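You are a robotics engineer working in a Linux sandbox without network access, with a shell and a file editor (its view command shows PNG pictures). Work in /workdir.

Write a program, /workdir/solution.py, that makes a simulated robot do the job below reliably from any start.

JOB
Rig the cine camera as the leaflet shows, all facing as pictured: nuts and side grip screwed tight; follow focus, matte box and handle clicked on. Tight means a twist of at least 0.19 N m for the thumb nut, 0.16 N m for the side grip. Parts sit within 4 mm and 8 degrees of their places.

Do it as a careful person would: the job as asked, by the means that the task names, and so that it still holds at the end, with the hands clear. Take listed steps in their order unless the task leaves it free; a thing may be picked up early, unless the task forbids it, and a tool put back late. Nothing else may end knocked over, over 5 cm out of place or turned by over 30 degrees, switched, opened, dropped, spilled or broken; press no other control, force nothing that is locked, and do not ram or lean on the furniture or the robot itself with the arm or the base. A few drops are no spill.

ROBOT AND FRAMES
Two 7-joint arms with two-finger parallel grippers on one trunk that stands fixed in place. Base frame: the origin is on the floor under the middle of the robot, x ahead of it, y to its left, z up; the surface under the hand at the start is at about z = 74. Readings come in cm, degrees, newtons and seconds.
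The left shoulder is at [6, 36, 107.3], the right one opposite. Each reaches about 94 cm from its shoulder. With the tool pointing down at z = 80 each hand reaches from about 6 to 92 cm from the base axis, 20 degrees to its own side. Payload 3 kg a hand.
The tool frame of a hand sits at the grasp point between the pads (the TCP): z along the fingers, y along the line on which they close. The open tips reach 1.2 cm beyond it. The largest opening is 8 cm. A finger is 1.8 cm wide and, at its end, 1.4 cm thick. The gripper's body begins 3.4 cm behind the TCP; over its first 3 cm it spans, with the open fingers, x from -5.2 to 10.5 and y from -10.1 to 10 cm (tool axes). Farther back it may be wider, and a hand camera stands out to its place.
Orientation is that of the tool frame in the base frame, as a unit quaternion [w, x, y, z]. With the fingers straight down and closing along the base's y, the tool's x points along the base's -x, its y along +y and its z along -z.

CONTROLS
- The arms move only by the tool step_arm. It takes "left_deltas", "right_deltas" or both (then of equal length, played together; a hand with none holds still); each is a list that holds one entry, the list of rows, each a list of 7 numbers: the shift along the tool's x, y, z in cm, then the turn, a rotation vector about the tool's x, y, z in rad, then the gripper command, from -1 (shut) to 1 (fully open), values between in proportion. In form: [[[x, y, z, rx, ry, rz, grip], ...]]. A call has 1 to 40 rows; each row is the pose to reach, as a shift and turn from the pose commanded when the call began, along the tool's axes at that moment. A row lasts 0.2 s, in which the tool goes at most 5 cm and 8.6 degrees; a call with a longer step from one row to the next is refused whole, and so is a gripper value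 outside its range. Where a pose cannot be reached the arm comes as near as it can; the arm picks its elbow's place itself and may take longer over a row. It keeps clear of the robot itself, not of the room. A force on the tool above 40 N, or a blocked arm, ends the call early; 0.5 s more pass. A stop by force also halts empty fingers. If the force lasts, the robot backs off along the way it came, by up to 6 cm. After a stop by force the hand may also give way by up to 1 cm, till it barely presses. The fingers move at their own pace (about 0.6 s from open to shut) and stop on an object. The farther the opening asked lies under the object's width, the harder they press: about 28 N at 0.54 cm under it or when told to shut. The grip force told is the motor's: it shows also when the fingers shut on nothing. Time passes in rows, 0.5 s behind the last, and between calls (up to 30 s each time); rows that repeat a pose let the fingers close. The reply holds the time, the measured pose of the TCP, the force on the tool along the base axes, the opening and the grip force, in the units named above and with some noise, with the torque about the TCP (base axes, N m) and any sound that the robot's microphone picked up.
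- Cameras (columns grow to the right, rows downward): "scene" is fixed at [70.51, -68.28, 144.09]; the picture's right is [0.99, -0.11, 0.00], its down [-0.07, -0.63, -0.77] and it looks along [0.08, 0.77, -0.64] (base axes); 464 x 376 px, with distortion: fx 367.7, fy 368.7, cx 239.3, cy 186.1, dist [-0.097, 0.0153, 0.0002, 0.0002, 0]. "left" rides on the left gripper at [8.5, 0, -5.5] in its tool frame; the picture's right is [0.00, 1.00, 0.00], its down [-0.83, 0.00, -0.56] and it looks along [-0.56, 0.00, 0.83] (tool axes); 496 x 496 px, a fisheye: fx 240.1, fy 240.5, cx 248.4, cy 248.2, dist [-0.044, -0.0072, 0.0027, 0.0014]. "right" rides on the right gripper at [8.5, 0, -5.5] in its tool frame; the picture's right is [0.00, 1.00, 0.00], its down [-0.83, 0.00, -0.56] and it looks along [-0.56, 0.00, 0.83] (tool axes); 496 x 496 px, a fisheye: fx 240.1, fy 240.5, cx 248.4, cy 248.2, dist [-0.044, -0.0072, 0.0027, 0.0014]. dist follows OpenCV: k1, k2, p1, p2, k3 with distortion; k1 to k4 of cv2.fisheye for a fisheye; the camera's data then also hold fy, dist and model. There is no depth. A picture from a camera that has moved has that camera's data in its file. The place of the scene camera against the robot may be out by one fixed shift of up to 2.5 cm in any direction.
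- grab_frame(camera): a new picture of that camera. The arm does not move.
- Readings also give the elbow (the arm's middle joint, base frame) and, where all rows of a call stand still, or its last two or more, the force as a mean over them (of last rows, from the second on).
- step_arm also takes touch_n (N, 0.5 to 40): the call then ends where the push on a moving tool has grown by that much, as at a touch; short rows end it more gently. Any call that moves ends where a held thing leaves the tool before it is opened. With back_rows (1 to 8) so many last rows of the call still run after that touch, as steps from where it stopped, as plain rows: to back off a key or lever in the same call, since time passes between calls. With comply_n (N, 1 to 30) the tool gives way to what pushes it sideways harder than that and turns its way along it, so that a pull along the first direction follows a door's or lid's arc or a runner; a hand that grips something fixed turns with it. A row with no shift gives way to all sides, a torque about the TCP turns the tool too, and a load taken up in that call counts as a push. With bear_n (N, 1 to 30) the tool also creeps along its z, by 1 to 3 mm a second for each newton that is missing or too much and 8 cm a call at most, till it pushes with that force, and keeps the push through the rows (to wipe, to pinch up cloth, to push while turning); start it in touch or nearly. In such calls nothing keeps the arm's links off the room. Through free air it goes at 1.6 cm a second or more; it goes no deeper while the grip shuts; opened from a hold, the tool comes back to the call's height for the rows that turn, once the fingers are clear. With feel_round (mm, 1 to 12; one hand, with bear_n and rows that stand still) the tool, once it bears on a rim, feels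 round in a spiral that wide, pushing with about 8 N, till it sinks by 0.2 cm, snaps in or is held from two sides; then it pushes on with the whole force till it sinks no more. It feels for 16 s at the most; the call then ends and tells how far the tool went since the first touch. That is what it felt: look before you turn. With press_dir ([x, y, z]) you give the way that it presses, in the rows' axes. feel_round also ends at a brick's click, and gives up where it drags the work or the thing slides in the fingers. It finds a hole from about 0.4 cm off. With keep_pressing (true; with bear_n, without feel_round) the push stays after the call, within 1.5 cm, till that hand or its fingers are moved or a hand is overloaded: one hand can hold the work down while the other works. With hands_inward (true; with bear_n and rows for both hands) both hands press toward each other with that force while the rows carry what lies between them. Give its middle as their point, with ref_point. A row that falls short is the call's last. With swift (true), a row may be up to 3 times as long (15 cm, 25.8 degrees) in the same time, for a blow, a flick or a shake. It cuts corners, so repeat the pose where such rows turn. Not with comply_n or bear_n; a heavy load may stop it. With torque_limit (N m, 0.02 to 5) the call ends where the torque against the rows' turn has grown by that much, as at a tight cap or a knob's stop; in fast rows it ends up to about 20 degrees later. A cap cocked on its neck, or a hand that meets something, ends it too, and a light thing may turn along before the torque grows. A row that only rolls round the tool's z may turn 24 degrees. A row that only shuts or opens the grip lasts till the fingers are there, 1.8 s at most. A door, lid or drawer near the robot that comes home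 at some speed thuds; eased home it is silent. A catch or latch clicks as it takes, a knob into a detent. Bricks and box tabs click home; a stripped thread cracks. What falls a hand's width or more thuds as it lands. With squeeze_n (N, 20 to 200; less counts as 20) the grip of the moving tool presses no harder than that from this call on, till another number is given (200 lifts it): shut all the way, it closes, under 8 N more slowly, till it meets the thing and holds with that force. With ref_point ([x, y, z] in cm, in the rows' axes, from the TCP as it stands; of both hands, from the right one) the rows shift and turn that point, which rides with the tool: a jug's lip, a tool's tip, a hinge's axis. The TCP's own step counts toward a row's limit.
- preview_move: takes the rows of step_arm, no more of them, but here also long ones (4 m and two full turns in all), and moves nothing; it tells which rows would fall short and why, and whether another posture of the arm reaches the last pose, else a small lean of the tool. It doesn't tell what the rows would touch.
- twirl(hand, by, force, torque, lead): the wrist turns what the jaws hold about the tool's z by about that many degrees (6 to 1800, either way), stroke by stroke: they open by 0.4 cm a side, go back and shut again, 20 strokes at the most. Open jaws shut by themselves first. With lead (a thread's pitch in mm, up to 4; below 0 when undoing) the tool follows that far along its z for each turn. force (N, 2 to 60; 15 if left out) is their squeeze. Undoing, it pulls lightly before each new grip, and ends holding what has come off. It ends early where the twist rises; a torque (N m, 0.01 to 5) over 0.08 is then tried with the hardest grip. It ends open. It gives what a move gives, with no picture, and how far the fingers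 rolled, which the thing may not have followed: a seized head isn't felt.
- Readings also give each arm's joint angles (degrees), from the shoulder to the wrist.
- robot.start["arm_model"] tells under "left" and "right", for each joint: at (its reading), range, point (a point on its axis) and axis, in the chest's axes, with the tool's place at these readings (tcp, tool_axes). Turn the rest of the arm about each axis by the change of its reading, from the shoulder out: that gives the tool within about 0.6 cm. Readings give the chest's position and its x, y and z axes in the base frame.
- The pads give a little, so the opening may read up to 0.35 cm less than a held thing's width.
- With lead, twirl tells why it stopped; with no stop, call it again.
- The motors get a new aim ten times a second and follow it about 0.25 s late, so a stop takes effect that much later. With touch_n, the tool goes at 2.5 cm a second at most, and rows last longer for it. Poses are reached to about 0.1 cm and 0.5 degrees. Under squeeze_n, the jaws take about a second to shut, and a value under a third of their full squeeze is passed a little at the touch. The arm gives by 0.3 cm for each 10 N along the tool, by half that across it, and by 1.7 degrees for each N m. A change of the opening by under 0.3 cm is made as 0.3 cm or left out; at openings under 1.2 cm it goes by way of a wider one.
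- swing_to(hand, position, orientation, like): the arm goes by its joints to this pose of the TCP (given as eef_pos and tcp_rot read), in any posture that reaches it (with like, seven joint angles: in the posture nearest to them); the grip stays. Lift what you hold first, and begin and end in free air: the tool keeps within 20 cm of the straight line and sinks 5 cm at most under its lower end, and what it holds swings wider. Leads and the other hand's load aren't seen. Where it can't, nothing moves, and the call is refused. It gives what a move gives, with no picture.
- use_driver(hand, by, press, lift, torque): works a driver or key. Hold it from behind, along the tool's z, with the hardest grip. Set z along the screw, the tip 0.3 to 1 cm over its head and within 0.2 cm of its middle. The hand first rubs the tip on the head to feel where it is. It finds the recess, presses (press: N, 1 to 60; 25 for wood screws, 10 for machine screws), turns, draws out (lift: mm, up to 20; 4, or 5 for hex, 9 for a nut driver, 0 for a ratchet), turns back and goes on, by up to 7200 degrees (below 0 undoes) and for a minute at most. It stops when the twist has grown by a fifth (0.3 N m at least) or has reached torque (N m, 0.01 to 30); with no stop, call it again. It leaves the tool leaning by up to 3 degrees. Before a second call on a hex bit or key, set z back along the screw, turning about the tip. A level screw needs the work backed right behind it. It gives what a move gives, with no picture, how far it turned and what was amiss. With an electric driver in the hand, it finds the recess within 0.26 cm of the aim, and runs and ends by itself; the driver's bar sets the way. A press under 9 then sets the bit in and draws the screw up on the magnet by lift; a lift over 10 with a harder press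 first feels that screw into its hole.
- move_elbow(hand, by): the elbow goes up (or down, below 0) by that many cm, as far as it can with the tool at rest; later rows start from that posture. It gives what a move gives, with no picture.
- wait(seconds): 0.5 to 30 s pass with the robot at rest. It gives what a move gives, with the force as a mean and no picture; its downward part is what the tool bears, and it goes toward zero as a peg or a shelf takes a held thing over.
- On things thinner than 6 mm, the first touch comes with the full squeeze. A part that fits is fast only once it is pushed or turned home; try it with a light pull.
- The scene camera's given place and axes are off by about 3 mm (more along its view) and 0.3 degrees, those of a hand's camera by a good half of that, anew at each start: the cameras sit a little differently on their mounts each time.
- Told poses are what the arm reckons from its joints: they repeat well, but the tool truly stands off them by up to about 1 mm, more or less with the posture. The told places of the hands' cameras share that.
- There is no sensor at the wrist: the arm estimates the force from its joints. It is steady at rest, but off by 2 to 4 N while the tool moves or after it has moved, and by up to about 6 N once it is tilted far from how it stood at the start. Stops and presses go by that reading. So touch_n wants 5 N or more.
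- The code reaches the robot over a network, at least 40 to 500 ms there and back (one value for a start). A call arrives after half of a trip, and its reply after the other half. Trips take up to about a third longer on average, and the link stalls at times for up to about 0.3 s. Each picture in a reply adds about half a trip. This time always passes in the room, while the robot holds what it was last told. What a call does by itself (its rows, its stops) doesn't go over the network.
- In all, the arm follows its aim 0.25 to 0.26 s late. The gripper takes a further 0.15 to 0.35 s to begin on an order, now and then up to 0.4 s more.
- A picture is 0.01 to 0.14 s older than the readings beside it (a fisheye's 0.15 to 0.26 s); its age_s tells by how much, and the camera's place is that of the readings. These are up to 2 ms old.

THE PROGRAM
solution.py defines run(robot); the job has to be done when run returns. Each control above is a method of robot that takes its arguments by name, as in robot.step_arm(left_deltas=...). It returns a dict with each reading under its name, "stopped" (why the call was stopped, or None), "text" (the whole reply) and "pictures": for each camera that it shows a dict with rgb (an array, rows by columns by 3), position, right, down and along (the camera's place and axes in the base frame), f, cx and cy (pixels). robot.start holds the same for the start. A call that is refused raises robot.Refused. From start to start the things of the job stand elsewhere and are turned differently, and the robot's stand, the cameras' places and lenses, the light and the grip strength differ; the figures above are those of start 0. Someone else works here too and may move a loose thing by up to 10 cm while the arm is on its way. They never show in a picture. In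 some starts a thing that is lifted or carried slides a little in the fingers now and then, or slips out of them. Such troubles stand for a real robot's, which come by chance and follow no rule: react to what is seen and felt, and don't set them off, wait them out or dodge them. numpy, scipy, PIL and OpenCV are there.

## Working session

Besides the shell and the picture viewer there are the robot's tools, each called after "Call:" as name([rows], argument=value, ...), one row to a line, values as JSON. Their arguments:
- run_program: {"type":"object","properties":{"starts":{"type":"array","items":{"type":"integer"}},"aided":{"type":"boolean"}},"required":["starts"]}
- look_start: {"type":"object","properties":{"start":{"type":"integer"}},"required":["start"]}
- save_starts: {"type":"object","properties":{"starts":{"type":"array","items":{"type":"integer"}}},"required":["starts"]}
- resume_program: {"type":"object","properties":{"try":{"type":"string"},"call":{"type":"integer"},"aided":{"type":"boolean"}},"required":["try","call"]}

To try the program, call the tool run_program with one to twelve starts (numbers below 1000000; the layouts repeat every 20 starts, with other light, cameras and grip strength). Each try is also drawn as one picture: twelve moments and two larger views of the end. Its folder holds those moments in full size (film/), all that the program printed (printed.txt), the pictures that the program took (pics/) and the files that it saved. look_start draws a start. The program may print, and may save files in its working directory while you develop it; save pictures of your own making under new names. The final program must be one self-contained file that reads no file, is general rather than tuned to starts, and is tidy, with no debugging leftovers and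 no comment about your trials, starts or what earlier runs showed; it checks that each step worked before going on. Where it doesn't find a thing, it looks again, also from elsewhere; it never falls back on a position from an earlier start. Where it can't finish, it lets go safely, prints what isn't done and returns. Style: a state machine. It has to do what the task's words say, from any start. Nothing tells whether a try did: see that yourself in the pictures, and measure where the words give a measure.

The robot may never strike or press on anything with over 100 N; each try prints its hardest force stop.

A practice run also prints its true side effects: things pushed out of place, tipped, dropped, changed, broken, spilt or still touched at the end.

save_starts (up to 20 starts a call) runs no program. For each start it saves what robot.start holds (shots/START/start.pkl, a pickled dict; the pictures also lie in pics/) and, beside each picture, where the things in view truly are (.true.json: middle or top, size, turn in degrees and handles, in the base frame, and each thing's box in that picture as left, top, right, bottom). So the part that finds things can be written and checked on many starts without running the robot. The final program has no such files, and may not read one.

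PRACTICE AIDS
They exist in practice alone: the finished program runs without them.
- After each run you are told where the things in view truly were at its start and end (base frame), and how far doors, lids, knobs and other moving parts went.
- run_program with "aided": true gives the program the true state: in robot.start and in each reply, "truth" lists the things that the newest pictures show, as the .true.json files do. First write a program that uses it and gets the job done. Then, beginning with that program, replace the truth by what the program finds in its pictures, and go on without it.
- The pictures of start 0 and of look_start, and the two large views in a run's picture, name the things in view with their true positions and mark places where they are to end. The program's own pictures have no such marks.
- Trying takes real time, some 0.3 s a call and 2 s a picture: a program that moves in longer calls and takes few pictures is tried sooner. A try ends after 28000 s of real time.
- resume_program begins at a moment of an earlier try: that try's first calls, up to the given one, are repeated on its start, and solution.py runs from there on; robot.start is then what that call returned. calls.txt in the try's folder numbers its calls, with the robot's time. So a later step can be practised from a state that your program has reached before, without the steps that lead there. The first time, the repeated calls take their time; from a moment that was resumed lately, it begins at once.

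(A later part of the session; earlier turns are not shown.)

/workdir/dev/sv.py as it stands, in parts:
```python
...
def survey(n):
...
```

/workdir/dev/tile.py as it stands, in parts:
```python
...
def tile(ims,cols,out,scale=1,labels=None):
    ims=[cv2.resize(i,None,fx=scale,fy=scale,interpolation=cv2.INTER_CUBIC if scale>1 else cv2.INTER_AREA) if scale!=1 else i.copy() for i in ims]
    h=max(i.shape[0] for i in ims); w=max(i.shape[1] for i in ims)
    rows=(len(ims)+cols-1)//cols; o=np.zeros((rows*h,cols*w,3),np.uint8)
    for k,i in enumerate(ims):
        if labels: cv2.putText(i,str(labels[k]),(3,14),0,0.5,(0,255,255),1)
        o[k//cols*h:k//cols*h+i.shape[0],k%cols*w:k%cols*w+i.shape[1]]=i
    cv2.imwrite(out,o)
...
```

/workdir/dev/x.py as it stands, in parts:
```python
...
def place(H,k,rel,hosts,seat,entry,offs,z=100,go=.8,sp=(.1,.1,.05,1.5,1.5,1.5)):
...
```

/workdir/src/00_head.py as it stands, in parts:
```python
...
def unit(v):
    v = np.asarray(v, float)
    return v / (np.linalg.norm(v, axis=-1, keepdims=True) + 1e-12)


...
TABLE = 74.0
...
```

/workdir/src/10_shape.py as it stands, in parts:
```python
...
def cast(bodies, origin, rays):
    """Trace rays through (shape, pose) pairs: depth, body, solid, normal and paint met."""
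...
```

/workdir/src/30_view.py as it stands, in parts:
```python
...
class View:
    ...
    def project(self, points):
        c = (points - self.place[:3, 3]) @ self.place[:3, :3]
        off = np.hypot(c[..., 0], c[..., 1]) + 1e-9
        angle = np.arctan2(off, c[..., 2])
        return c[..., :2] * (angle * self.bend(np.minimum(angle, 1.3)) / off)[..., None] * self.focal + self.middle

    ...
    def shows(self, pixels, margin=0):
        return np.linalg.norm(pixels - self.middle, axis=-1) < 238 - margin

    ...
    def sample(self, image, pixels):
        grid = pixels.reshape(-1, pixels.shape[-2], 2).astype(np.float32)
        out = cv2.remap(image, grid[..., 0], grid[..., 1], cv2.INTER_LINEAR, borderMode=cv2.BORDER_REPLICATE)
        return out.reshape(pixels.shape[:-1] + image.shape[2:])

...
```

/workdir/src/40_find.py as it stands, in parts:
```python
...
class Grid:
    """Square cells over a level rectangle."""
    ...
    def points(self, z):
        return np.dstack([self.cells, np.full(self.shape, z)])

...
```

```bash
cd /workdir; cat src/50_arm.py src/60_scene.py
```

```text
# ---------------------------------------------------------------- the arms

class Kinematics:
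    """One arm's joints, from the model that the robot gives at the start."""

    def __init__(self, model, chest):
        self.zero = np.radians(model["at"])
        self.limits = np.radians(model["range"])
        self.points = np.array(model["point"], float) + chest
        self.axes = unit(model["axis"])
        self.tool = pose(np.array(model["tcp"]) + chest,
                         Rotation.from_matrix(np.array(model["tool_axes"], float).T).as_matrix())

    def forward(self, joints):
        """The tool's pose, and each joint's point and axis."""
        turns = Rotation.from_rotvec(self.axes * (joints - self.zero)[:, None]).as_matrix()
        rot, at, points, axes = np.eye(3), np.zeros(3), [], []
        for step, point, axis in zip(turns, self.points, self.axes):
            points.append(rot @ point + at)
            axes.append(rot @ axis)
            rot = rot @ step
            at = points[-1] - rot @ point
        return pose(at, rot) @ self.tool, np.array(points), np.array(axes)

    def solve(self, target, joints, rounds=12):
        """Joint angles for the target by small steps from `joints`, with the elbow kept up, or None."""
        for round_ in range(rounds):
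            tool, points, axes = self.forward(joints)
            error = twist_between(tool, target) * [1, 1, 1, 30, 30, 30]
            if np.abs(error).max() < 0.1:
                return joints
            jacobian = np.vstack([np.cross(axes, tool[:3, 3] - points).T, 30 * axes.T])
            ease = -0.5 * joints * [0, 0, 1, 0, 1, 0, 0] * (round_ < 2)
            step = ease + jacobian.T @ np.linalg.solve(jacobian @ jacobian.T + np.eye(6), error - jacobian @ ease)
            joints = joints + step * min(1, 0.4 / np.abs(step).max())
        return None

    def slack(self, joints):
        """Degrees left to the nearest joint limit; a stretched elbow counts as one."""
        room = np.minimum(joints - self.limits[:, 0], self.limits[:, 1] - joints)
        return min(np.degrees(room.min()), np.degrees(joints[3]) - 38)

    def follow(self, poses, joints, margin=7):
        """The joint angles along a path, or None where it can't be followed."""
        margin = min(margin, self.slack(joints) - 1)
        track = []
        for target in poses:
            joints = self.solve(target, joints)
            if joints is None or self.slack(joints) < margin:
                return None
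            track.append(joints)
        return track

    def spins(self, start, end, joints):
        """The turns about the vertical by which the arm gets from start to end, with its joints there."""
        short = spin_between(start, end)
        for spin in (short, short - np.copysign(360, short)):
            track = self.follow(between(start, end, spin, 8, 25), joints)
            if track:
                yield spin, track[-1]


def between(start, end, spin=None, step=3.0, degrees=7.0):
    """Evenly spaced poses up to `end`.  `spin` is the turn about the vertical on the way."""
    spin = spin_between(start, end) if spin is None else spin
    rock = Rotation.from_matrix(turn("z", -spin) @ end[:3, :3] @ start[:3, :3].T).as_rotvec()
    way = end[:3, 3] - start[:3, 3]
    count = int(max(1, np.ceil(np.linalg.norm(way) / step),
                    np.ceil((abs(spin) + np.degrees(np.linalg.norm(rock))) / degrees)))
    return [pose(start[:3, 3] + share * way,
                 turn("z", share * spin) @ Rotation.from_rotvec(share * rock).as_matrix() @ start[:3, :3])
            for share in np.arange(1, count + 1) / count]


def spin_between(start, end):
    _, _, z, w = Rotation.from_matrix(end[:3, :3] @ start[:3, :3].T).as_quat()
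    return wrap(2 * np.degrees(np.arctan2(z, w)))


class Trouble(Exception):
    """A step didn't go as it should."""


class Link:
    """The robot, with its newest readings."""

    def __init__(self, robot):
        self.robot, self.reading = robot, robot.start

    def call(self, control, **arguments):
        try:
            reply = getattr(self.robot, control)(**arguments)
        except self.robot.Refused as refusal:
            raise Trouble(f"{control} was refused: {refusal}") from None
        if "left_eef_pos" in reply:
            self.reading = reply
        return reply


class Hand:
    LENS = np.radians(34.2)
    MOUNT = pose((8.5, 0, -5.5), np.array([[0, -np.cos(LENS), -np.sin(LENS)], [1, 0, 0],
                                           [0, -np.sin(LENS), np.cos(LENS)]]))

    def __init__(self, link, side):
        self.link, self.side = link, side
        self.arm = Kinematics(link.reading["arm_model"][side], link.reading["chest position"])
        self.aim = self.tool
        self.asked = 8.0
        self.mount = self.MOUNT
        self.sign = 1 if side == "left" else -1
        self.shoulder = self.arm.points[0, :2]
        self.home = pose((42, 47 * self.sign, 106), DOWN)
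        self.home_joints = next((joints for _, joints in self.arm.spins(self.tool, self.home, self.joints)), self.joints)

    def read(self, name):
        return self.link.reading[f"{self.side}_{name}"]

    @property
    def tool(self):
        w, x, y, z = self.read("tcp_rot")
        return pose(self.read("eef_pos"), Rotation.from_quat([x, y, z, w]).as_matrix())

    @property
    def joints(self):
        return np.radians(self.read("joint angles"))

    @property
    def opening(self):
        return self.read("grip_width")

    @property
    def force(self):
        return np.array(self.read("wrist_force"))

    def reaches(self, tool):
        """The joint angles at that pose, in a list that is empty where the arm can't get there from above."""
        above = pose((*tool[:2, 3], max(100, tool[2, 3] + STANDOFF)), tool[:3, :3])
        tracks = (self.arm.follow(between(above, tool, 0, 8), joints)
                  for _, joints in self.arm.spins(self.home, above, self.home_joints))
        return [track[-1] for track in itertools.islice(filter(None, tracks), 1)]

    def strain(self, tool):
        """A price for reaching far, or for turning the wrist near its stops."""
        out = tool[:2, 3] - self.shoulder
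        wrist = wrap(heading(tool) + 180 - np.degrees(np.arctan2(out[1], out[0])) + 45 * self.sign)
        return 0.05 * np.linalg.norm(out) + 0.4 * max(0, np.linalg.norm(out) - 68) + 0.04 * max(0, abs(wrist) - 100)

    def play(self, poses, **options):
        """Send the poses as rows, and keep track of the pose that the arm aims at."""
        for first in range(0, len(poses), 40):
            chunk = poses[first:first + 40]
            steps = [inverse(self.aim) @ p for p in chunk]
            rows = [[*map(float, s[:3, 3]), *map(float, Rotation.from_matrix(s[:3, :3]).as_rotvec()),
                     self.asked / 4 - 1] for s in steps]
            reply = self.link.call("step_arm", **{f"{self.side}_deltas": [rows]}, **options)
            distance, angle = gap_between(self.tool, chunk[-1])
            astray = reply["stopped"] or "commanded pose" in reply["text"]
            self.aim = self.tool if astray else chunk[-1]
            if reply["stopped"] or distance > 1.5:
                break
        return reply

    def glide(self, target, step=3.0, degrees=7.0, **options):
        return self.play(between(self.aim, target, None, step, degrees), **options)

    def settle(self, target, step=1.5):
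        """Go to a pose nearby and come to rest there."""
        for _ in range(3):
            self.play(between(self.aim, target, None, step) + [target])
            if self.aim is target:
                break

    def open_to(self, width, **options):
        self.asked = float(np.clip(width, 0, 8))
        return self.play([self.aim], **options)

    def look(self):
        return self.view(self.link.call("grab_frame", camera=self.side)["pictures"][self.side])

    def view(self, picture):
        view = View(picture)
        view.tool = pose(self.tool[:3, 3], view.place[:3, :3] @ self.MOUNT[:3, :3].T)
        view.place = view.tool @ self.mount
        view.hand, view.opening = self, self.opening
        return view



    def calibrate(self, views):
        """Find how the camera truly sits on the hand, from the fingers' edges in its pictures."""
        own = [view for view in views if view.hand is self]
        jaws = Shape([solid.moved(pose((0, side * own[0].opening / 2, 0)))
                      for side in BOTH for solid in finger(side)[:3]], 0.1)
        seen = [view.moved(inverse(view.tool)) for view in own]
        for view in seen:
            view.bodies = []
        fit = Fit(jaws, np.eye(4), seen, np.array([0.2, 0.2, 0.2, 0.17, 0.17, 0.17]))
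        if fit.score > LIKELY:
            self.mount = inverse(fit.place) @ self.mount
        for view in own:
            view.place = view.tool @ self.mount


# ---------------------------------------------------------------- the leaflet and the scene

class Part:
    """One thing of the job.

    `seat` is its place in the frame of its `host`.  `entry` is the height over the seat at which it
    first meets the host, and `bearing` the side of the rig from which the hand's camera should watch.
    A screwed part slides on down to `thread` cm over its seat and is then turned to `torque`.
    """

    def __init__(self, name, kind, host=None, seat=(0, 0, 0), entry=0.0, bearing=0, clicks=False, thread=0.0, torque=0.0):
        self.name, self.kind, self.host, self.seat = name, kind, host, pose(seat)
        self.entry, self.bearing, self.clicks, self.thread, self.torque = entry, bearing, clicks, thread, torque
        self.leeway = 1 if torque else 47 if kind.fold == 2 else 17
        self.place, self.mounted, self.setbacks = None, False, 0

    @property
    def body(self):
        return self.kind.shape, self.place

    def seats(self):
        return [self.host.place @ self.seat @ twin for twin in self.kind.twins()]


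def leaflet():
    """The base, then the parts in the order of the leaflet's steps."""
    base = Part("rod base", BASE)
    matte = Part("matte box", MATTE, base, (-10.65, 0, 1.95), 1.4, 0, clicks=True)
    plate = Part("top plate", PLATE, base, (2.73, 0, 11.17), 1.9, -90)
    handle = Part("top handle", HANDLE, plate, (2.1, 0, 0.77), 0.95, 0, clicks=True)
    return [base,
            Part("follow focus", FOCUS, base, (-4.73, 0, 1.98), 1.4, 90, clicks=True),
            Part("side grip", GRIP, base, (10.96, -7.5, 0.98), 1.22, -90, thread=0.61, torque=0.3),
            *(Part("cage post", POST, base, (4.83, side * 4.2, 3.97), 9.1, side * 90) for side in BOTH),
            Part("cine camera", CAMERA, base, (2.43, 0, 3.97), 0.55, 180),
            matte,
            Part("teal filter", TEAL_FILTER, matte, (1.78, 0, 2.63), 7.97, 180),
            Part("orange filter", ORANGE_FILTER, matte, (-0.01, 0, 2.63), 7.97, 180),
            plate,
            *(Part("thumb nut", NUT, base, (4.83, side * 4.2, 11.94), 1.1, side * 90, thread=0.55, torque=0.32) for side in BOTH),
            Part("microphone", MIC, plate, (-2.2, 4.0, 0.77), 0.95, 180),
            Part("battery", BATTERY, base, (10.62, 0, 3.97), 1.4, 0),
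            handle,
            Part("field monitor", MONITOR, handle, (0, 0, 4.98), 0.95, -90)]


class Hold:
    """A part in a hand: `place` is its pose in the tool frame, `width` the opening on it."""

    def __init__(self, hand, part):
        self.hand, self.part, self.width = hand, part, hand.opening
        self.place = inverse(hand.tool) @ part.place

    def firm(self):
        return abs(self.hand.opening - self.width) < 0.6

    def tool_for(self, place):
        return place @ inverse(self.place)

    def where(self):
        return self.hand.tool @ self.place


class Scene:
    """What is known of the table, and the looks that keep it up to date."""

    def __init__(self, link):
        self.hands = [Hand(link, side) for side in ("left", "right")]
        self.parts = leaflet()
        self.base = self.parts[0]
        self.ground = self.hold = None

    def other(self, hand):
        return self.hands[hand is self.hands[0]]

    def rig(self):
        return [self.base] + [part for part in self.parts[1:] if part.mounted]

    def bodies(self, *skipped):
        """The things whose places are known, without the one that is held."""
        return [part.body for part in self.parts
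                if part.place is not None and part not in skipped and not (self.hold and self.hold.part is part)]

    def load(self, hand, tool):
        return [(self.hold.part.kind.shape, tool @ self.hold.place)] if self.hold and self.hold.hand is hand else []

    def look(self, hand):
        view = hand.look()
        view.hands = [body for each in self.hands for body in gripper(each.tool, each.opening)]
        view.bodies = view.hands + [body for each in self.hands for body in self.load(each, each.tool)]
        view.balance(self.bodies())
        return view

    def fit(self, part, guess, views, spread):
        others = self.bodies(part)
        return Fit(part.kind.shape, guess, views, np.array(spread), others).judge(views, others)

    def put(self, part, place):
        """Note where a part is; the base takes the mounted parts along."""
        if part is self.base:
            for other in self.rig()[1:]:
                other.place = place @ inverse(part.place) @ other.place
        part.place = place

    def refit_rig(self, views, spread):
        """Fit the base with all that is on it; returns whether it is there."""
        rig, back = self.rig(), inverse(self.base.place)
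        shape = Shape([solid.moved(back @ part.place) for part in rig for solid in part.kind.shape.solids])
        level = pose((*self.base.place[:2, 3], TABLE), turn("z", heading(self.base.place)))
        others = self.bodies(*rig)
        fit = Fit(shape, level, views, np.array([spread, spread, 0.08, 0.15, 0.15, 4 * spread]), others)
        if fit.judge(views, others).merit > FAINT:
            self.put(self.base, fit.place)
        return fit.merit > FAINT

    def refit_loose(self, part, views):
        """Fit a loose part near its known place; returns whether it is there."""
        if part is self.base:
            return self.refit_rig(views, 0.5)
        place = part.place
        standing = tilt(place) < 0.01 and place[2, 3] < TABLE + 0.75
        if standing:
            place = pose((*place[:2, 3], self.ground.level(place[:3, 3])), place[:3, :3])
        rock = 0.5 if standing else 3
        fit = self.fit(part, place, views, (0.4, 0.4, 0.12 if standing else 0.2, rock, rock, 3))
        if fit.merit > LIKELY:
            part.place = part.kind.tidied(fit.place)
        return fit.merit > LIKELY

    def refit_held(self, views):
        """Fit the held part in the tool frame: as it was gripped, unless it has plainly slid."""
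        hold, seen = self.hold, []
        for view in views:
            view = copy.copy(view)
            view.bodies = view.hands + self.bodies()
            seen.append(view.moved(inverse(view.tool)))
        shape = hold.part.kind.shape
        fits = [Fit(shape.about(inverse(hold.place)[:3, 3]), pose(rot=hold.place[:3, :3]), seen, np.array(spread)).judge(seen, [])
                for spread in ((0.06, 0.08, 0.06, 0.7, 1.0, 1.2), (0.4, 0.1, 0.4, 1.5, 7, 2))]
        fit = fits[1] if fits[1].merit > 1.12 * fits[0].merit else fits[0]
        if fit.merit > FAINT:
            hold.place = fit.place @ pose(-inverse(hold.place)[:3, 3])
        return fit.merit > FAINT

    def take_stock(self, views):
        """Bring all places up to date from views of the whole table."""
        if self.base.place is not None and not self.refit_rig(views, 0.5):
            if not self.find_rig(views):
                raise Trouble("the rod base isn't to be seen")
        loose = [part for part in self.parts if not part.mounted and not (self.hold and self.hold.part is part)]
        for part in loose:
            if part.place is not None and part is not self.base:
                near = nearest_views(views, apply(part.place, part.kind.shape.centre))
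                if not near or not self.refit_loose(part, near):
                    part.place = None
        missing = sorted((part for part in loose if part.place is None), key=lambda part: SEARCH_ORDER.index(part.kind))
        if missing:
            search = Search(views, self.ground or Ground(views, []), *REACH)
            for part in missing:
                fit = search.find(part.kind, self.bodies())
                if fit and fit.merit > LIKELY:
                    part.place = part.kind.tidied(fit.place)
        if self.ground is None or self.base.place is not None and not self.base.mounted:
            self.ground = Ground(views, self.bodies())

    def find_rig(self, views):
        rig, back = self.rig(), inverse(self.base.place)
        kind = Kind([solid.moved(back @ part.place) for part in rig for solid in part.kind.shape.solids], [])
        del kind.rests[1:]
        fit = Search(views, self.ground, *REACH).find(kind, self.bodies(*rig))
        if fit and fit.merit > FAINT:
            self.put(self.base, kind.tidied(fit.place))
            return self.refit_rig(views, 0.3)
        return False


REACH = (30, -68), (98, 68)
SEARCH_ORDER = [BASE, ORANGE_FILTER, TEAL_FILTER, BATTERY, CAMERA, POST, GRIP, HANDLE, MATTE, FOCUS, NUT, PLATE, MIC, MONITOR]
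```

```bash
cd /workdir; cat src/70_plan.py src/80_job.py
```

```text
# ---------------------------------------------------------------- planning

STANDOFF = 7.0


class Move:
    """A hand takes a part with its tool at `grip` in the part's frame, and brings it to `goal`."""

    def __init__(self, hand, pinch, grip, goal, mounts):
        self.hand, self.pinch, self.grip, self.goal, self.mounts = hand, pinch, grip, goal, mounts
        self.opening = self.parting = self.path = None


class Planner:
    """Chooses hands, grips, places and routes that keep clear of everything known."""

    def __init__(self, scene):
        self.scene = scene
        self.random = np.random.default_rng(0)

    def grips(self, kind, place, floor):
        """The grips open to a part at that place, drawn back as far as the floor asks."""
        for number, (pinch, grip) in enumerate(kind.grips):
            tool = place @ grip
            if lean(tool) < 62 and abs(tool[2, 1]) < 0.38:
                short = floor + 0.15 - lowest(gripper(tool, pinch.openings[-1]))
                if short < 0.9 * -tool[2, 2]:
                    yield number, pinch, backed(grip, max(0, short / -tool[2, 2]))

    def opening(self, hand, part, place, pinch, grip, margin):
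        """The widest opening at which the hand gets to the grip and away again, or None."""
        scene = self.scene
        others = scene.bodies(part) + gripper(scene.other(hand).home, 8)
        for opening in pinch.openings:
            bodies = [body for by in (0, 2, 4.5, STANDOFF) for body in gripper(backed(place @ grip, by), opening)]
            if clearance(bodies, others, margin) >= margin and scene.ground.headroom(bodies) > 0 \
                    and clearance(bodies, [(part.kind.shape, place)], 0.03) >= 0.03:
                return opening
        return None

    def works(self, part, place, move):
        """Whether the move can be made; notes the openings for taking and for letting go."""
        move.opening = self.opening(move.hand, part, place, move.pinch, move.grip, 0.2)
        move.parting = move.opening and self.opening(move.hand, part, move.goal, move.pinch, move.grip, 0.04)
        return move.parting and move.hand.reaches(place @ move.grip) and move.hand.reaches(move.goal @ move.grip)

    def effort(self, part, hand, *tools):
        """A price for holding the hand at these poses; after setbacks chance has a say in it."""
        return sum(0.002 * lean(tool) ** 2 + 0.03 * lean(tool) + hand.strain(tool) for tool in tools) + self.random.uniform(0, 3 * part.setbacks)

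    def mounting(self, part, place):
        """A move that takes the part from that place straight to its seat, or None."""
        options = []
        for _, pinch, grip in self.grips(part.kind, place, self.scene.ground.level(place[:3, 3])):
            if pinch.mounts and lean(grip) <= part.leeway:
                for seat, hand in itertools.product(part.seats(), self.scene.hands):
                    watch = abs(wrap(heading(inverse(self.scene.base.place) @ seat @ grip) - part.bearing))
                    cost = self.effort(part, hand, place @ grip, seat @ grip) + 0.2 * lean(grip) + 0.04 * watch \
                        + abs(spin_between(place, seat)) * (0.1 if part.kind.fold else 0.01)
                    options.append((cost, Move(hand, pinch, grip, seat, True)))
        options.sort(key=lambda option: option[0])
        return next((move for _, move in options[:60] if self.works(part, place, move)), None)

    def hops(self, part):
        """For each rest how many more regrasps it takes to mount the part, and the grips it allows."""
        kind = part.kind
        allowed = [{number: grip for number, _, grip in self.grips(kind, rest, 0)} for rest in kind.rests]
        hops = {rest: 0 for rest, grips in enumerate(allowed) if kind.stands(rest)
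                and any(kind.grips[n][0].mounts and lean(grips[n]) <= part.leeway for n in grips)}
        for count in (1, 2):
            hops = {rest: count for rest, grips in enumerate(allowed)
                    if kind.stands(rest) and any(grips.keys() & allowed[done] for done in hops)} | hops
        return hops, allowed

    def spots(self, part, hand):
        """Free places on the table, the handiest first."""
        ground = self.scene.ground
        free = distance_transform_edt(~ground.grid.footprint(self.scene.bodies(part)))[::5, ::5] * ground.grid.size
        cells, room = ground.grid.cells[::5, ::5], ground.room[::5, ::5]
        cost = 0.5 * np.maximum(np.linalg.norm(cells - hand.shoulder, axis=-1) - 64, 0) - np.minimum(free, 12) \
            - np.minimum(room, 7) + 0.15 * np.linalg.norm(cells - part.place[:2, 3], axis=-1)
        fit = (room > 3) & (free > 5)
        return cells[fit][np.argsort(cost[fit])[:8]]

    def parking(self, part):
        """A move that sets the part down where it can be taken better, or None."""
        kind, ground = part.kind, self.scene.ground
        hops, allowed = self.hops(part)
        options = []
        for number, pinch, grip in self.grips(kind, part.place, ground.level(part.place[:3, 3])):
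            for rest, hand in itertools.product(hops, self.scene.hands):
                if number in allowed[rest]:
                    drawn = max(grip, allowed[rest][number], key=lambda g: np.linalg.norm(g[:3, 3] - pinch.centre))
                    cost = 20 * hops[rest] + self.effort(part, hand, part.place @ drawn) \
                        + 0.002 * lean(kind.rests[rest] @ drawn) ** 2 + 3 * np.linalg.norm(drawn[:3, 3] - pinch.centre)
                    options.append((cost, hand, pinch, drawn, rest))
        options.sort(key=lambda option: option[0])
        takes = (option[1:] for option in options if self.opening(option[1], part, part.place, *option[2:4], 0.2)
                 and option[1].reaches(part.place @ option[3]))
        for hand, pinch, grip, rest in itertools.islice(takes, 4):
            for spot in self.spots(part, hand):
                goals = [pose((*spot, TABLE), turn("z", yaw)) @ kind.rests[rest] for yaw in range(0, 360, 30)]
                for goal in sorted(goals, key=lambda goal: abs(spin_between(part.place @ grip, goal @ grip))):
                    move = Move(hand, pinch, grip, goal, False)
                    if ground.margin(apply(goal, kind.shape.corners)) > 0.5 and self.works(part, part.place, move) \
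                            and (hops[rest] or self.mounting(part, goal)):
                        return move
        return None

    def route(self, hand, end):
        """Poses from the hand's aim to `end`: up, across over everything, and down."""
        scene, start = self.scene, hand.aim
        others = scene.bodies() + gripper(scene.other(hand).tool, 8)
        step = 3.0 if scene.load(hand, start) else 4.5

        def movers(tool):
            return gripper(tool, hand.opening) + scene.load(hand, tool)

        def clear(tool, floor):
            bodies = movers(tool)
            return lowest(bodies) > floor and clearance(bodies, others, 1.5) >= 1.5 \
                and (scene.ground is None or scene.ground.headroom(bodies) > 1.5)

        for spin, _ in hand.arm.spins(start, end, hand.joints):
            far = np.linalg.norm((end - start)[:2, 3]) > 4 or abs(spin) > 25
            for height in np.arange(max(start[2, 3], end[2, 3]), 120, 2.0):
                first, last = (pose((*tool[:2, 3], height), tool[:3, :3]) for tool in (start, end))
                across = between(first, last, spin, step, 8)
                if all(clear(tool, TABLE + (11.5 if far else 1.5)) for tool in [first] + across):
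                    path = between(start, first, 0, step) + [first] + across + [last] + between(last, end, 0, 3) + [end]
                    if hand.arm.follow(path, hand.joints, 3):
                        return path
                    break
        raise Trouble(f"the {hand.side} hand finds no way")

    # The base is first brought to where both hands can work on it.

    def base_room(self):
        """A map of the distance to the loose parts and the leaflet, and points that cover the base."""
        scene, grid = self.scene, self.scene.ground.grid
        taken = grid.footprint(scene.bodies(*scene.rig())) | (scene.ground.tall > 0) | (scene.ground.top == 0)
        wire = BASE.shape.wire
        return distance_transform_edt(~taken) * grid.size, wire[np.unique(np.round(wire[:, :2] / 1.5), axis=0, return_index=True)[1]]

    def base_price(self, cells, yaw, room, cover):
        """How ill the base would stand at these places: out of reach, cramped or on a tray."""
        ground, spin = self.scene.ground, turn("z", yaw)[:2, :2].T
        sole = np.array([(x, y) for x in np.linspace(-10.5, 13.4, 13) for y in (-5, 5)] + [(9.4, -9.1), (12.5, -9.1)])
        margin = ground.margin(cells[:, None] + sole @ spin)
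        gap = room[ground.grid.index(cells[:, None] + cover[:, :2] @ spin)].min(-1)
        reach = np.max([np.linalg.norm(cells + at @ spin - hand.shoulder, axis=-1)
                        for hand in self.scene.hands for at in np.array([(-8, 0), (11, 0)])], 0)
        return 0.5 * np.maximum(reach - 72, 0) + 0.1 * np.maximum(54 - cells[:, 0], 0) + 0.05 * abs(wrap(yaw + 90)) + 2 * np.maximum(2.5 - margin, 0) \
            + np.maximum(4 - gap, 0) + 30 * (margin < 0.6) + 30 * (gap < 1.2)

    def base_goal(self):
        """The best place for the base, or None where it stands well enough."""
        grid, place = self.scene.ground.grid, self.scene.base.place
        room, cover = self.base_room()
        cells = grid.cells[(np.abs(grid.cells - (62, 0)) < (20, 22)).all(-1)]
        prices = {yaw: self.base_price(cells, yaw, room, cover) for yaw in range(-180, 180, 10)}
        yaw = min(prices, key=lambda yaw: prices[yaw].min())
        if self.base_price(place[None, :2, 3], heading(place), room, cover)[0] < prices[yaw].min() + 2:
            return None
        return pose((*cells[prices[yaw].argmin()], TABLE), turn("z", yaw))

    def base_paths(self, goal):
        """Ways for the base to its goal, turning either way, the roomier one first."""
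        grid, place = self.scene.ground.grid, self.scene.base.place
        room, cover = self.base_room()
        short = wrap(heading(goal) - heading(place))
        found = []
        for spin in (short, short - np.copysign(360, short))[:1 + (abs(short) > 100)]:
            ends = np.array([(*place[:2, 3], 0), (*goal[:2, 3], spin)])
            tries = []
            for _ in range(400):
                shares = np.sort(self.random.uniform(-0.4, 1.4, (2, 2)).clip(0, 1), axis=0)[:, [0, 0, 1]]
                middle = ends[0] + shares * (ends[1] - ends[0]) + self.random.normal(size=(2, 3)) * (3, 2, 0)
                corners = np.vstack([ends[0], middle, ends[1]])
                track = np.vstack([np.linspace(a, b, int(np.linalg.norm((b - a) / (1.5, 1.5, 6))) + 2)[1:]
                                   for a, b in zip(corners, corners[1:])])
                spun = np.exp(1j * np.radians(track[:, 2:] + heading(place))) * (cover[:, 0] + 1j * cover[:, 1])
                gaps = room[grid.index(track[:, None, :2] + np.stack([spun.real, spun.imag], -1))].min(-1)
                tries.append((np.sum(1 + 60 * np.exp(-1.2 * gaps) + 300 * (gaps < 0.6)) + 2 * (track[:, 0] - ends[:, 0].max()).clip(0).sum(), track))
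            found.append(min(tries, key=lambda pair: pair[0]))
        return [[pose((x, y, TABLE), turn("z", heading(place) + spin)) for x, y, spin in track]
                for _, track in sorted(found, key=lambda pair: pair[0])]

    def base_move(self, goal):
        """A move that carries the base to its goal or, out of reach for that, drags it nearer."""
        base = self.scene.base
        nearer = shifted(base.place, 10 * unit(goal[:3, 3] - base.place[:3, 3]))
        ways = [(True, path) for path in self.base_paths(goal)] + [(False, between(base.place, nearer, 0, 1.0))]
        for lifts, path in ways:
            options = [(self.effort(base, hand, base.place @ grip, path[-1] @ grip) + 0.5 * lean(grip), hand, pinch, grip)
                       for _, pinch, grip in self.grips(BASE, base.place, TABLE + (3.9 if lifts else 1.0))
                       for hand in self.scene.hands if pinch.inside == lifts and lean(grip) < (20 if lifts else 35)]
            for _, hand, pinch, grip in sorted(options, key=lambda option: option[0]):
                move = Move(hand, pinch, grip, path[-1], False)
                move.path, others = path, self.scene.bodies(*self.scene.rig())
                if self.works(base, base.place, move) \
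                        and hand.arm.follow([place @ grip for place in path], hand.reaches(base.place @ grip)[0]) \
                        and all(clearance(gripper(place @ grip, 5), others, 0.5) >= 0.5 for place in path):
                    return move
        return None


# ---------------------------------------------------------------- the state machine

STATIONS = [[((50, 38), 0), ((68, 38), 0), ((68, 12), 0), ((50, 12), 0)],
            [((44, 54), 0), ((62, 52), 40), ((58, 28), -60), ((72, 24), 0), ((62, 2), 0), ((44, 4), -30)]]
SEATED = 0.2


class Job:
    """Each state is a method that does its step, checks it and returns the next state."""

    def __init__(self, robot):
        self.link = Link(robot)
        self.scene = Scene(self.link)
        self.planner = Planner(self.scene)
        self.part, self.move = self.scene.base, None
        self.stations = 0

    def run(self):
        state = self.survey
        while state:
            try:
                state = state()
            except Trouble as trouble:
                print(f"{self.part.name}: {trouble}")
                self.part.setbacks += 1
                state = self.recover if self.part.setbacks <= 8 else None
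        self.finish()

    # Motions that several states share.

    def go(self, hand, poses, **options):
        """Play the poses; a stop, a shortfall or a lost load is trouble."""
        reply = hand.play(poses, **options)
        self.check_hold()
        if reply["stopped"] or gap_between(hand.tool, poses[-1])[0] > 1.0:
            raise Trouble(f"the {hand.side} hand was held up: {reply['stopped']}")

    def travel(self, hand, end):
        other = self.scene.other(hand)
        if gap_between(other.tool, other.home)[0] > 3 and end is not hand.home:
            self.travel(other, other.home)
        self.go(hand, self.planner.route(hand, end))

    def check_hold(self):
        hold = self.scene.hold
        if hold and not hold.firm():
            self.scene.hold = None
            if hold.part is not self.scene.base:
                hold.part.place = None
            raise Trouble("it slipped out of the fingers")

    def let_go(self, opening):
        hold = self.scene.hold
        self.scene.put(hold.part, hold.where())
        self.scene.hold = None
        hold.hand.open_to(opening)
        self.go(hold.hand, between(hold.hand.aim, backed(hold.hand.aim, 1.5), 0, 0.75)
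                + between(backed(hold.hand.aim, 1.5), backed(hold.hand.aim, STANDOFF), 0, 2) + [backed(hold.hand.aim, STANDOFF)])

    def height(self):
        """How far the held part is above its seat."""
        return (inverse(self.move.goal) @ self.scene.hold.where())[2, 3]

    def over_goal(self, height):
        return self.scene.hold.tool_for(self.move.goal @ pose((0, 0, height)))

    # The states.

    def survey(self):
        """Look over the whole table, from other stations each time, and find all things."""
        scene, views = self.scene, []
        for hand in scene.hands:
            for (x, y), yaw in STATIONS[self.stations % len(STATIONS)]:
                tool = pose((x, hand.sign * y, 103), turn("z", hand.sign * yaw) @ DOWN)
                hanging = lowest(gripper(tool, 8) + scene.load(hand, tool))
                top = max((apply(place, shape.corners)[:, 2].max() for shape, place in scene.bodies()), default=0)
                self.travel(hand, shifted(tool, max(0, top + 3 - hanging) * UP))
                views.append(scene.look(hand))
        if scene.ground is None:
            for hand in scene.hands:
                hand.calibrate(views)
        scene.take_stock(views)
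        if self.part.place is None:
            self.stations += 1
            raise Trouble("it isn't to be seen")
        return self.bring if scene.hold else self.choose

    def choose(self):
        """Go on with the leaflet's next part."""
        self.part = next((part for part in self.scene.parts if not part.mounted), self.part)
        if self.part.mounted:
            return None
        return self.survey if self.part.place is None else self.plan

    def plan(self):
        part, planner = self.part, self.planner
        if part is self.scene.base:
            goal = planner.base_goal() if part.setbacks < 5 else None
            self.move = None if goal is None else planner.base_move(goal)
            if self.move is None:
                part.mounted = True
                return self.choose
        else:
            self.move = planner.mounting(part, part.place) or planner.parking(part)
            if self.move is None:
                raise Trouble("no hand can take it as it lies")
        return self.approach

    def approach(self):
        """Stand the open hand off the part and make sure of the part's place."""
        part, move, hand = self.part, self.move, self.move.hand
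        planned = part.place
        hand.open_to(move.opening)
        self.travel(hand, backed(planned @ move.grip, STANDOFF))
        if not self.scene.refit_loose(part, [self.scene.look(hand)]):
            raise Trouble("it is no longer where it was seen")
        part.place = min((part.place @ twin for twin in part.kind.twins()), key=lambda place: gap_between(place, planned)[1])
        distance, angle = gap_between(planned, part.place)
        return self.plan if distance > 1.2 or angle > 20 else self.grasp

    def grasp(self):
        part, move, hand = self.part, self.move, self.move.hand
        tool = part.place @ move.grip
        self.go(hand, between(hand.aim, backed(tool, STANDOFF - 1)))
        hand.play(between(hand.aim, backed(tool, 1), 0, 0.5) + between(backed(tool, 1), tool, 0, 0.25) + [tool], touch_n=7)
        if gap_between(hand.tool, tool)[0] > 0.4:
            raise Trouble("the fingers met something on the way to it")
        hand.open_to(8 if move.pinch.inside else 0)
        if abs(hand.opening - move.pinch.width) > 0.5:
            hand.open_to(move.opening)
            raise Trouble("the fingers didn't close on it")
        self.scene.hold = Hold(hand, part)
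        if move.path:
            return self.shift_base
        self.go(hand, between(hand.aim, shifted(hand.aim, 2.4 * UP), 0, 0.8))
        return self.bring

    def shift_base(self):
        """Carry the base just over the trays' rims, or drag it, and see where it has come to stand."""
        move, hand, hold = self.move, self.move.hand, self.scene.hold
        lift = 2.3 * UP * move.pinch.inside
        self.go(hand, between(hand.aim, shifted(hand.aim, lift), 0, 0.4)
                + [shifted(hold.tool_for(place), lift) for place in move.path])
        self.go(hand, between(hand.aim, hold.tool_for(move.goal), 0, 0.4) + [hold.tool_for(move.goal)])
        self.let_go(move.parting)
        if not self.scene.refit_rig([self.scene.look(hand)], 0.8):
            raise Trouble("it isn't where it was set down")
        return self.choose

    def bring(self):
        return self.align if self.move.mounts else self.set_down

    def set_down(self):
        """Put the part on a free spot of the table, to take it anew."""
        scene, move, hand = self.scene, self.move, self.move.hand
        self.travel(hand, shifted(scene.hold.tool_for(move.goal), 5 * UP))
        scene.refit_held([scene.look(hand)])
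        tool = scene.hold.tool_for(move.goal)
        self.go(hand, between(hand.aim, shifted(tool, 1.5 * UP), None, 1.0))
        hand.play(between(hand.aim, shifted(tool, -0.6 * UP), 0, 0.15), touch_n=6)
        self.check_hold()
        hand.aim = shifted(hand.tool, 0.03 * UP)
        self.let_go(move.parting)
        self.part.place = self.part.kind.tidied(self.part.place)
        if not scene.refit_loose(self.part, [scene.look(hand)]):
            raise Trouble("it didn't stay where it was set down")
        return self.plan

    def align(self):
        """Hover over the seat and look, till the part hangs right above it."""
        scene, part, move, hand = self.scene, self.part, self.move, self.move.hand
        views = []
        for attempt in range(5):
            move.goal = min(part.seats(), key=lambda seat: gap_between(seat, move.goal)[1])
            hover = self.over_goal(part.entry + (0.6 if attempt else 3.5))
            if attempt:
                self.go(hand, between(hand.aim, hover, None, 0.5) + [hover], touch_n=8)
            else:
                self.travel(hand, hover)
            views = views[-1:] + [scene.look(hand)]
            if not scene.refit_rig(views, 0.15 if attempt else 0.4):
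                raise Trouble("the rig is no longer where it was seen")
            if part.host is not scene.base:
                fit = scene.fit(part.host, part.host.place, views, (0.08, 0.08, 0.05, 0.4, 0.4, 0.8))
                part.host.place = fit.place if fit.merit > FAINT else part.host.place
            if not scene.refit_held(views):
                raise Trouble("it isn't to be seen in the fingers")
            move.goal = min(part.seats(), key=lambda seat: gap_between(seat, move.goal)[1])
            distance, angle = gap_between(hand.tool, self.over_goal(part.entry + 0.6))
            if attempt and distance < 0.4 and angle < 2.5:
                return self.insert
        raise Trouble("it doesn't come to hang over its seat")

    def insert(self):
        """Lower the part onto its seat; where it lands on a rim, feel for the way in."""
        part, hand = self.part, self.move.hand
        hand.settle(self.over_goal(part.entry + 0.35))
        marks = [hand.aim] + [self.over_goal(z) for z in (part.entry - 0.3, min(part.entry - 0.3, part.thread + 0.5), part.thread - 0.45)]
        hand.play([tool for a, b, step in zip(marks, marks[1:], (0.15, 0.5, 0.15)) for tool in between(a, b, 0, step)], touch_n=7)
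        self.check_hold()
        if self.height() > part.thread + SEATED:
            down = -hand.aim[:3, :3].T @ self.move.goal[:3, 2]
            hand.play([hand.aim] * 2, feel_round=4, bear_n=12, press_dir=down.tolist())
            hand.aim = hand.tool
            self.check_hold()
        if self.height() > part.thread + SEATED:
            raise Trouble("it doesn't go onto its seat")
        return self.click if part.clicks else self.screw if part.torque else self.release

    def click(self):
        """Push the part home till its catch is heard."""
        hand = self.move.hand
        rest = hand.tool
        for depth in (1.15, 1.6):
            reply = hand.play(between(hand.aim, shifted(rest, -depth * UP), 0, 0.15), touch_n=30)
            hand.play(between(hand.aim, shifted(rest, -0.1 * UP), 0, 0.5))
            self.check_hold()
            if re.search("snap|click", reply["text"]):
                return self.release
        raise Trouble("it didn't click")

    def screw(self):
        """Turn the part till it is tight."""
        part, hand = self.part, self.move.hand
        for _ in range(8):
            reply = self.link.call("twirl", hand=hand.side, by=720, force=20, torque=part.torque, lead=1.5)
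            hand.aim, hand.asked = hand.tool, hand.opening
            if "rose to the torque" in reply["text"]:
                return self.release
        self.let_go(self.move.parting)
        raise Trouble("it doesn't come tight")

    def release(self):
        """Let go, and see that the part sits at its seat."""
        scene, part, hand = self.scene, self.part, self.move.hand
        if not part.torque:
            hand.aim = shifted(hand.tool, 0.03 * UP)
        self.let_go(self.move.parting)
        part.place = self.move.goal
        views = [scene.look(hand)]
        fit = scene.fit(part, part.place, views, (0.15, 0.15, 0.15, 1.5, 1.5, 1.5))
        distance, angle = gap_between(fit.place, self.move.goal)
        part.place = fit.place
        if fit.merit < FAINT or distance > 0.35 or angle > 5:
            raise Trouble("it doesn't sit at its seat")
        part.place, part.mounted = self.move.goal, True
        return self.choose

    def recover(self):
        """After trouble: lift the hand clear, and see anew where everything is."""
        if self.move:
            hand = self.move.hand
            hand.aim = hand.tool
            away = shifted(hand.aim, 4 * UP) if self.scene.hold else backed(hand.aim, 4)
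            if self.scene.hold and self.part is self.scene.base:
                hand.play(between(hand.aim, shifted(hand.aim, -3 * UP), 0, 0.3), touch_n=25)
                self.let_go(self.move.parting)
            elif hand.aim[2, 3] < 100:
                hand.play(between(hand.aim, away, 0, 0.8))
        return self.survey

    def finish(self):
        """Put down what is held, take both hands clear and tell what is left to do."""
        for hand in self.scene.hands:
            try:
                self.travel(hand, hand.home)
            except Trouble as trouble:
                print(trouble)
        left = [part.name for part in self.scene.parts[1:] if not part.mounted]
        print("Not done: " + ", ".join(left) if left else "The camera is rigged.")


def run(robot):
    Job(robot).run()
```

```bash
cd /workdir; cat dev/lib.py dev/sv.py dev/mock.py dev/t8.py dev/t9.py dev/t4.py dev/truth.py dev/tile.py
```

```text
import glob,json,sys,pickle,time
sys.path.insert(0,'/workdir/dev')
import io_, views
from tile import tile
for _f in sorted(glob.glob('/workdir/src/*.py')):
    exec(compile(open(_f).read(),_f,'exec'))
def overlay(v,bodies,c,span,w=450,g=0.6,others=(),col=(0,255,0)):
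    p=dict(position=v.place[:3,3],right=v.place[:3,0],down=v.place[:3,1],along=v.place[:3,2],f=v.focal[0],fy=v.focal[1],cx=v.middle[0],cy=v.middle[1],dist=v.dist,model='fisheye',bgr=np.clip(v.rgb[...,::-1],0,255).astype(np.uint8))
    im,q=views.vcam(p,c,span,w); im=views.gam(im,g)
    for i,(s,T) in enumerate(bodies):
        o=Outline(v,s,T,[b for j,b in enumerate(bodies) if j!=i]+list(others),most=1500)
        for u in io_.project(q,apply(T,o.points)):
            if np.abs(u).max()<2000: cv2.circle(im,(int(u[0]*8),int(u[1]*8)),6,col,-1,cv2.LINE_AA,3)
    return im
exec(open('/workdir/dev/truth.py').read())
def truth_of(i):
    th=[]
    for c in ['scene','left','right']:
        for t in json.load(open(f'/workdir/shots/{i}/pics/000_{c}.true.json'))['things']:
            t.pop('box',None)
            if t not in th: th.append(t)
    return true_poses(th)
SH=dict(base=rod_base(),focus=follow_focus(),camera=cine_camera(),matte=matte_box(),orange=filter_frame(ORANGE),teal=filter_frame(TEAL),battery=battery(),plate=top_plate(),post=cage_post(),nut=thumb_nut(),grip=side_grip(),mic=microphone(),handle=top_handle(),monitor=field_monitor())
SH={k:Shape(v) for k,v in SH.items()}
from lib import *
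class FakeLink:
    def __init__(s,S): s.reading=S
def survey(n):
    L=pickle.load(open(f'runs/018_start{n}/log.pkl','rb')); lk=FakeLink(L[0][1]); H={s:Hand(lk,s) for s in('left','right')}; vs=[]; th=[]
    for side,r,g in L[1:]:
        lk.reading=r; v=H[side].view(g['pictures'][side]); v.bodies=sum((gripper(h.tool,h.opening) for h in H.values()),[]); v.balance([]); vs.append(v)
        for t in g['truth']:
            t=dict(t); t.pop('box',None)
            if not any(t['name']==u['name'] and np.abs(np.array(t['centre'])-u['centre']).max()<.3 for u in th): th.append(t)
    for h in H.values(): h.calibrate(vs)
    return vs,th
STARTS=[20,22,23,24,28,29,30,32,33,35,38,39]

KINDS=dict(base=BASE,camera=CAMERA,orange=ORANGE_FILTER,teal=TEAL_FILTER,battery=BATTERY,post=POST,grip=GRIP,handle=HANDLE,matte=MATTE,focus=FOCUS,monitor=MONITOR,mic=MIC,nut=NUT,plate=PLATE)
from sv import *
import os
class Mock:
    class Refused(Exception): pass
    def __init__(s,start):
        s.start=start; s.r={k:v for k,v in start.items() if k!='pictures'}; lk=FakeLink(start); s.H={h:Hand(lk,h) for h in('left','right')}; s.aim={h:s.H[h].tool for h in s.H}; s.j={h:s.H[h].joints for h in s.H}; s.t=0
        s.r.update(stopped=None,text='snap rose to the torque')
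    def step_arm(s,left_deltas=None,right_deltas=None,**o):
        h='left' if left_deltas else 'right'; rows=(left_deltas or right_deltas)[0]; assert 1<=len(rows)<=40
        a=s.aim[h]; prev=a; s.t+=.8+.2*len(rows)
        for r in rows:
            T=a@pose(r[:3],Rotation.from_rotvec(r[3:6]).as_matrix()); d,g=gap_between(prev,T); assert d<=5 and g<=8.6,(d,g); prev=T
            j=s.H[h].arm.solve(T,s.j[h]); assert j is not None and s.H[h].arm.slack(j)>0,('ik',np.round(T[:3,3]),j); s.j[h]=j
        s.aim[h]=T; q=Rotation.from_matrix(T[:3,:3]).as_quat(); w=(r[6]+1)*4; m=s.job.move
        if m and m.hand.side==h and (w==0 or w==8 and m.pinch.inside): w=m.pinch.width
        s.r=dict(s.r); s.r.update({h+'_eef_pos':T[:3,3],h+'_tcp_rot':[q[3],*q[:3]],h+'_joint angles':np.degrees(s.j[h]),h+'_grip_width':w}); return s.r
    def twirl(s,**o): return s.r
def test(n,verbose):
    L=pickle.load(open(f'runs/018_start{n}/log.pkl','rb')); rb=Mock(L[0][1]); job=Job(rb); rb.job=job; sc=job.scene; cache=f'dev/stock{n}.pkl'
    if not os.path.exists(cache):
        vs,th=survey(n); sc.take_stock(vs); pickle.dump(([p.place for p in sc.parts],sc.ground.__dict__|{'grid':0}),open(cache,'wb'))
    pl,g=pickle.load(open(cache,'rb')); sc.ground=Ground.__new__(Ground); sc.ground.__dict__.update(g); sc.ground.grid=Grid((20,-80),(115,80),.7)
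    for p,T in zip(sc.parts,pl): p.place=T
    if 'HOOK' in globals(): HOOK(job)
    sc.look=lambda h:None; sc.refit_rig=sc.refit_loose=sc.refit_held=lambda *a:True; sc.take_stock=lambda v:None
    class F: merit=1
    def fit(part,guess,*a): f=F(); f.place=guess; return f
    sc.fit=fit; plan=job.plan; out=[]
    def plan2():
        t0=time.time(); r=plan(); m=job.move; p=job.part
        if m:
            B=sc.base.place; s='%s %s %s lean %.0f/%.0f op %.1f/%.1f goal %s %.0f cam %.0f (%.1fs)'%(p.name,m.hand.side[0],'mount' if m.mounts else 'MOVE',lean(p.place@m.grip),lean(m.goal@m.grip),m.opening,m.parting,np.round(m.goal[:3,3]),heading(m.goal),heading(inverse(B)@m.goal@m.grip),time.time()-t0)
            if m.path: s+=' from %s %.0f n%d inside %s'%(np.round(p.place[:2,3]),heading(p.place),len(m.path),m.pinch.inside)
            if verbose or not m.mounts or lean(p.place@m.grip)>3 or abs(wrap(heading(inverse(B)@m.goal@m.grip)-p.bearing))>20: print('  ',s,flush=True)
        return r
    job.plan=plan2; t0=time.time(); print('start',n); job.run(); print('   sim %.0f cpu %.0f'%(rb.t,time.time()-t0))
if __name__=='__main__':
    for a in sys.argv[1:]: test(int(a),len(sys.argv)==2)
from mock import *
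import mock,collections
orig=Planner.route
def route(self,hand,end):
    try: return orig(self,hand,end)
    except Trouble:
        print('NOWAY',np.round(np.degrees(hand.joints)),np.round(hand.aim[:3,3]),round(heading(hand.aim)),np.round(end[:3,3]),round(heading(end)),[(s,np.round(np.degrees(j))) for s,j in hand.arm.spins(hand.aim,end,hand.joints)],hand.reaches(end))
        raise
Planner.route=route
op=Planner.parking
def parking(self,part):
    m=op(self,part)
    if m is None:
        sc=self.scene; print('NOPARK',part.name,np.round(part.place,2).tolist(),sc.ground.level(part.place[:3,3]),self.hops(part)[0])
        for n,pinch,grip in self.grips(part.kind,part.place,sc.ground.level(part.place[:3,3])):
            b=[b for by in (0,2,4.5,7) for b in gripper(backed(part.place@grip,by),pinch.openings[-1])]
            print('   ',part.kind.pinches.index(pinch),'lean %.0f hd %.0f'%(lean(part.place@grip),heading(part.place@grip)),[(p.name,round(clearance(b,[p.body]),1)) for p in sc.parts if p is not part and clearance(b,[p.body])<.2],'self %.2f head %.1f'%(clearance(b,[part.body]),sc.ground.headroom(b)),[bool(h.reaches(part.place@grip)) for h in sc.hands])
        raise SystemExit
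    return m
Planner.parking=parking
for a in sys.argv[1:]:
    try: test(int(a),False)
    except SystemExit: pass
from mock import *
ims=[]
for n in STARTS:
    pl,g=pickle.load(open(f'dev/stock{n}.pkl','rb')); im=np.zeros(g['bare'].shape+(3,),np.uint8); im[g['top']>0]=60; im[g['bare']]=200; im[...,2]=np.where(g['tall']>0,100+g['tall']*5,im[...,2])
    G=Grid((20,-80),(115,80),.7); im[G.footprint([(p.kind.shape,T) for p,T in zip(leaflet(),pl)])]=(255,120,0); ims.append(im[::-1,::-1])
tile(ims,3,'v/a.png',2,STARTS)
from sv import *
if len(sys.argv)<2:
    for k,K in KINDS.items(): print(k,[np.round(r[2,:3],1).tolist() for r in K.rests])
for n in [int(a) for a in sys.argv[1:]] or STARTS[:1]:
    vs,th=survey(n); tr=true_poses(th); t0=time.time(); S=Search(vs,Ground(vs,[]),(32,-66),(100,66)); others=[]; line=[]
    for k,K in KINDS.items():
        for _ in range(2 if k in('post','nut') else 1):
            t1=time.time(); f=S.find(K,others); others.append((K.shape,f.place))
            c=apply(f.place,TRUE_CENTRE[k]); e=min(((np.linalg.norm(apply(T,TRUE_CENTRE[k])-c),abs(wrap(heading(T)-heading(f.place))) if t<20 and K.fold==1 else 0,abs(t-np.degrees(np.arccos(f.place[2,2])))) for a,T,t in tr if a==k),default=(9,9,9))
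            bad=e[0]>.4 or e[1]>4 or e[2]>4
            line.append('%s%s %.0f*%.0f%s'%('!!' if bad else '',k[:3],100*f.score,100*f.agreement,' (%.1f %.0f %.0f)'%e if bad else ''))
    print(n,'%.0fs'%(time.time()-t0),', '.join(line),flush=True)
    pickle.dump([p for _,p in others],open(f'dev/found{n}.pkl','wb'))
# dev only: poses from the practice truth
TRUE_NAMES={'rod base':'base','cine camera':'camera','orange filter frame':'orange','teal filter frame':'teal','brick battery':'battery','top plate':'plate','cage post':'post','camera microphone':'mic','field monitor':'monitor','follow focus':'focus','matte box':'matte','thumb nut':'nut','side grip':'grip','top handle':'handle'}
TRUE_CENTRE={'base':(0.15,-1.8,6.5),'camera':(-2.68,-0.03,3.5),'orange':(0,0,5.2),'teal':(0,0,5.2),'battery':(0,0,3.6),'plate':(0,0,0.9),'post':(0,0,3.6),'mic':(-0.15,0,2.0),'monitor':(0,0,3.6),'focus':(0,-1.6,2.63),'matte':(0.05,0,5.3),'nut':(0,0,0.75),'grip':(0,0,4.4),'handle':(-2.93,0,3.0)}
def true_poses(things):
    out=[]
    for t in things:
        k=TRUE_NAMES.get(t['name'])
        if k: out.append((k,pose(t['centre'],turn('z',t['yaw']))@pose(-np.array(TRUE_CENTRE[k])),t['tilt']))
    return out
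import sys,cv2,numpy as np
def tile(ims,cols,out,scale=1,labels=None):
    ims=[cv2.resize(i,None,fx=scale,fy=scale,interpolation=cv2.INTER_CUBIC if scale>1 else cv2.INTER_AREA) if scale!=1 else i.copy() for i in ims]
    h=max(i.shape[0] for i in ims); w=max(i.shape[1] for i in ims)
    rows=(len(ims)+cols-1)//cols; o=np.zeros((rows*h,cols*w,3),np.uint8)
    for k,i in enumerate(ims):
        if labels: cv2.putText(i,str(labels[k]),(3,14),0,0.5,(0,255,255),1)
        o[k//cols*h:k//cols*h+i.shape[0],k%cols*w:k%cols*w+i.shape[1]]=i
    cv2.imwrite(out,o)
if __name__=='__main__':
    out,cols,scale=sys.argv[1],int(sys.argv[2]),float(sys.argv[3])
    tile([cv2.imread(f) for f in sys.argv[4:]],cols,out,scale,[f.split('/')[-1][:-4] for f in sys.argv[4:]])
```

```bash
cd /workdir; cat > dev/g1.py <<'E'
from sv import *
import os
def cached(n):
    f=f'dev/views{n}.pkl'
    vs,th=survey(n); return vs,th
ims=[]
for n in [int(a) for a in sys.argv[1:]]:
    vs,th=survey(n); grid=Grid((20,-80),(115,80),.35); cells=grid.points(TABLE); total=np.zeros(cells.shape); weight=np.zeros(grid.shape)
    for view in vs:
        rays,pixels=unit(cells-view.place[:3,3]),view.project(cells)
        hidden=cast(view.bodies,view.place[:3,3],rays.reshape(-1,3))[1].reshape(grid.shape)>=0
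        hidden=cv2.dilate(hidden.astype(np.uint8),np.ones((5,5)))
        w=rays[...,2]**4*view.shows(pixels,10)*(hidden==0)
        total+=w[...,None]*view.sample(view.rgb,pixels)/view.white; weight+=w
    im=(total/(weight[...,None]+1e-9)*170).clip(0,255).astype(np.uint8)[::-1,::-1,::-1]; ims.append(im)
tile(ims,3,'v/a.png',1.2,sys.argv[1:])
E
export OMP_NUM_THREADS=1 OPENBLAS_NUM_THREADS=1; python3 dev/g1.py 20 22 23 24 28 29 30 32 33 35 38 39
```

```text
(no output)
```

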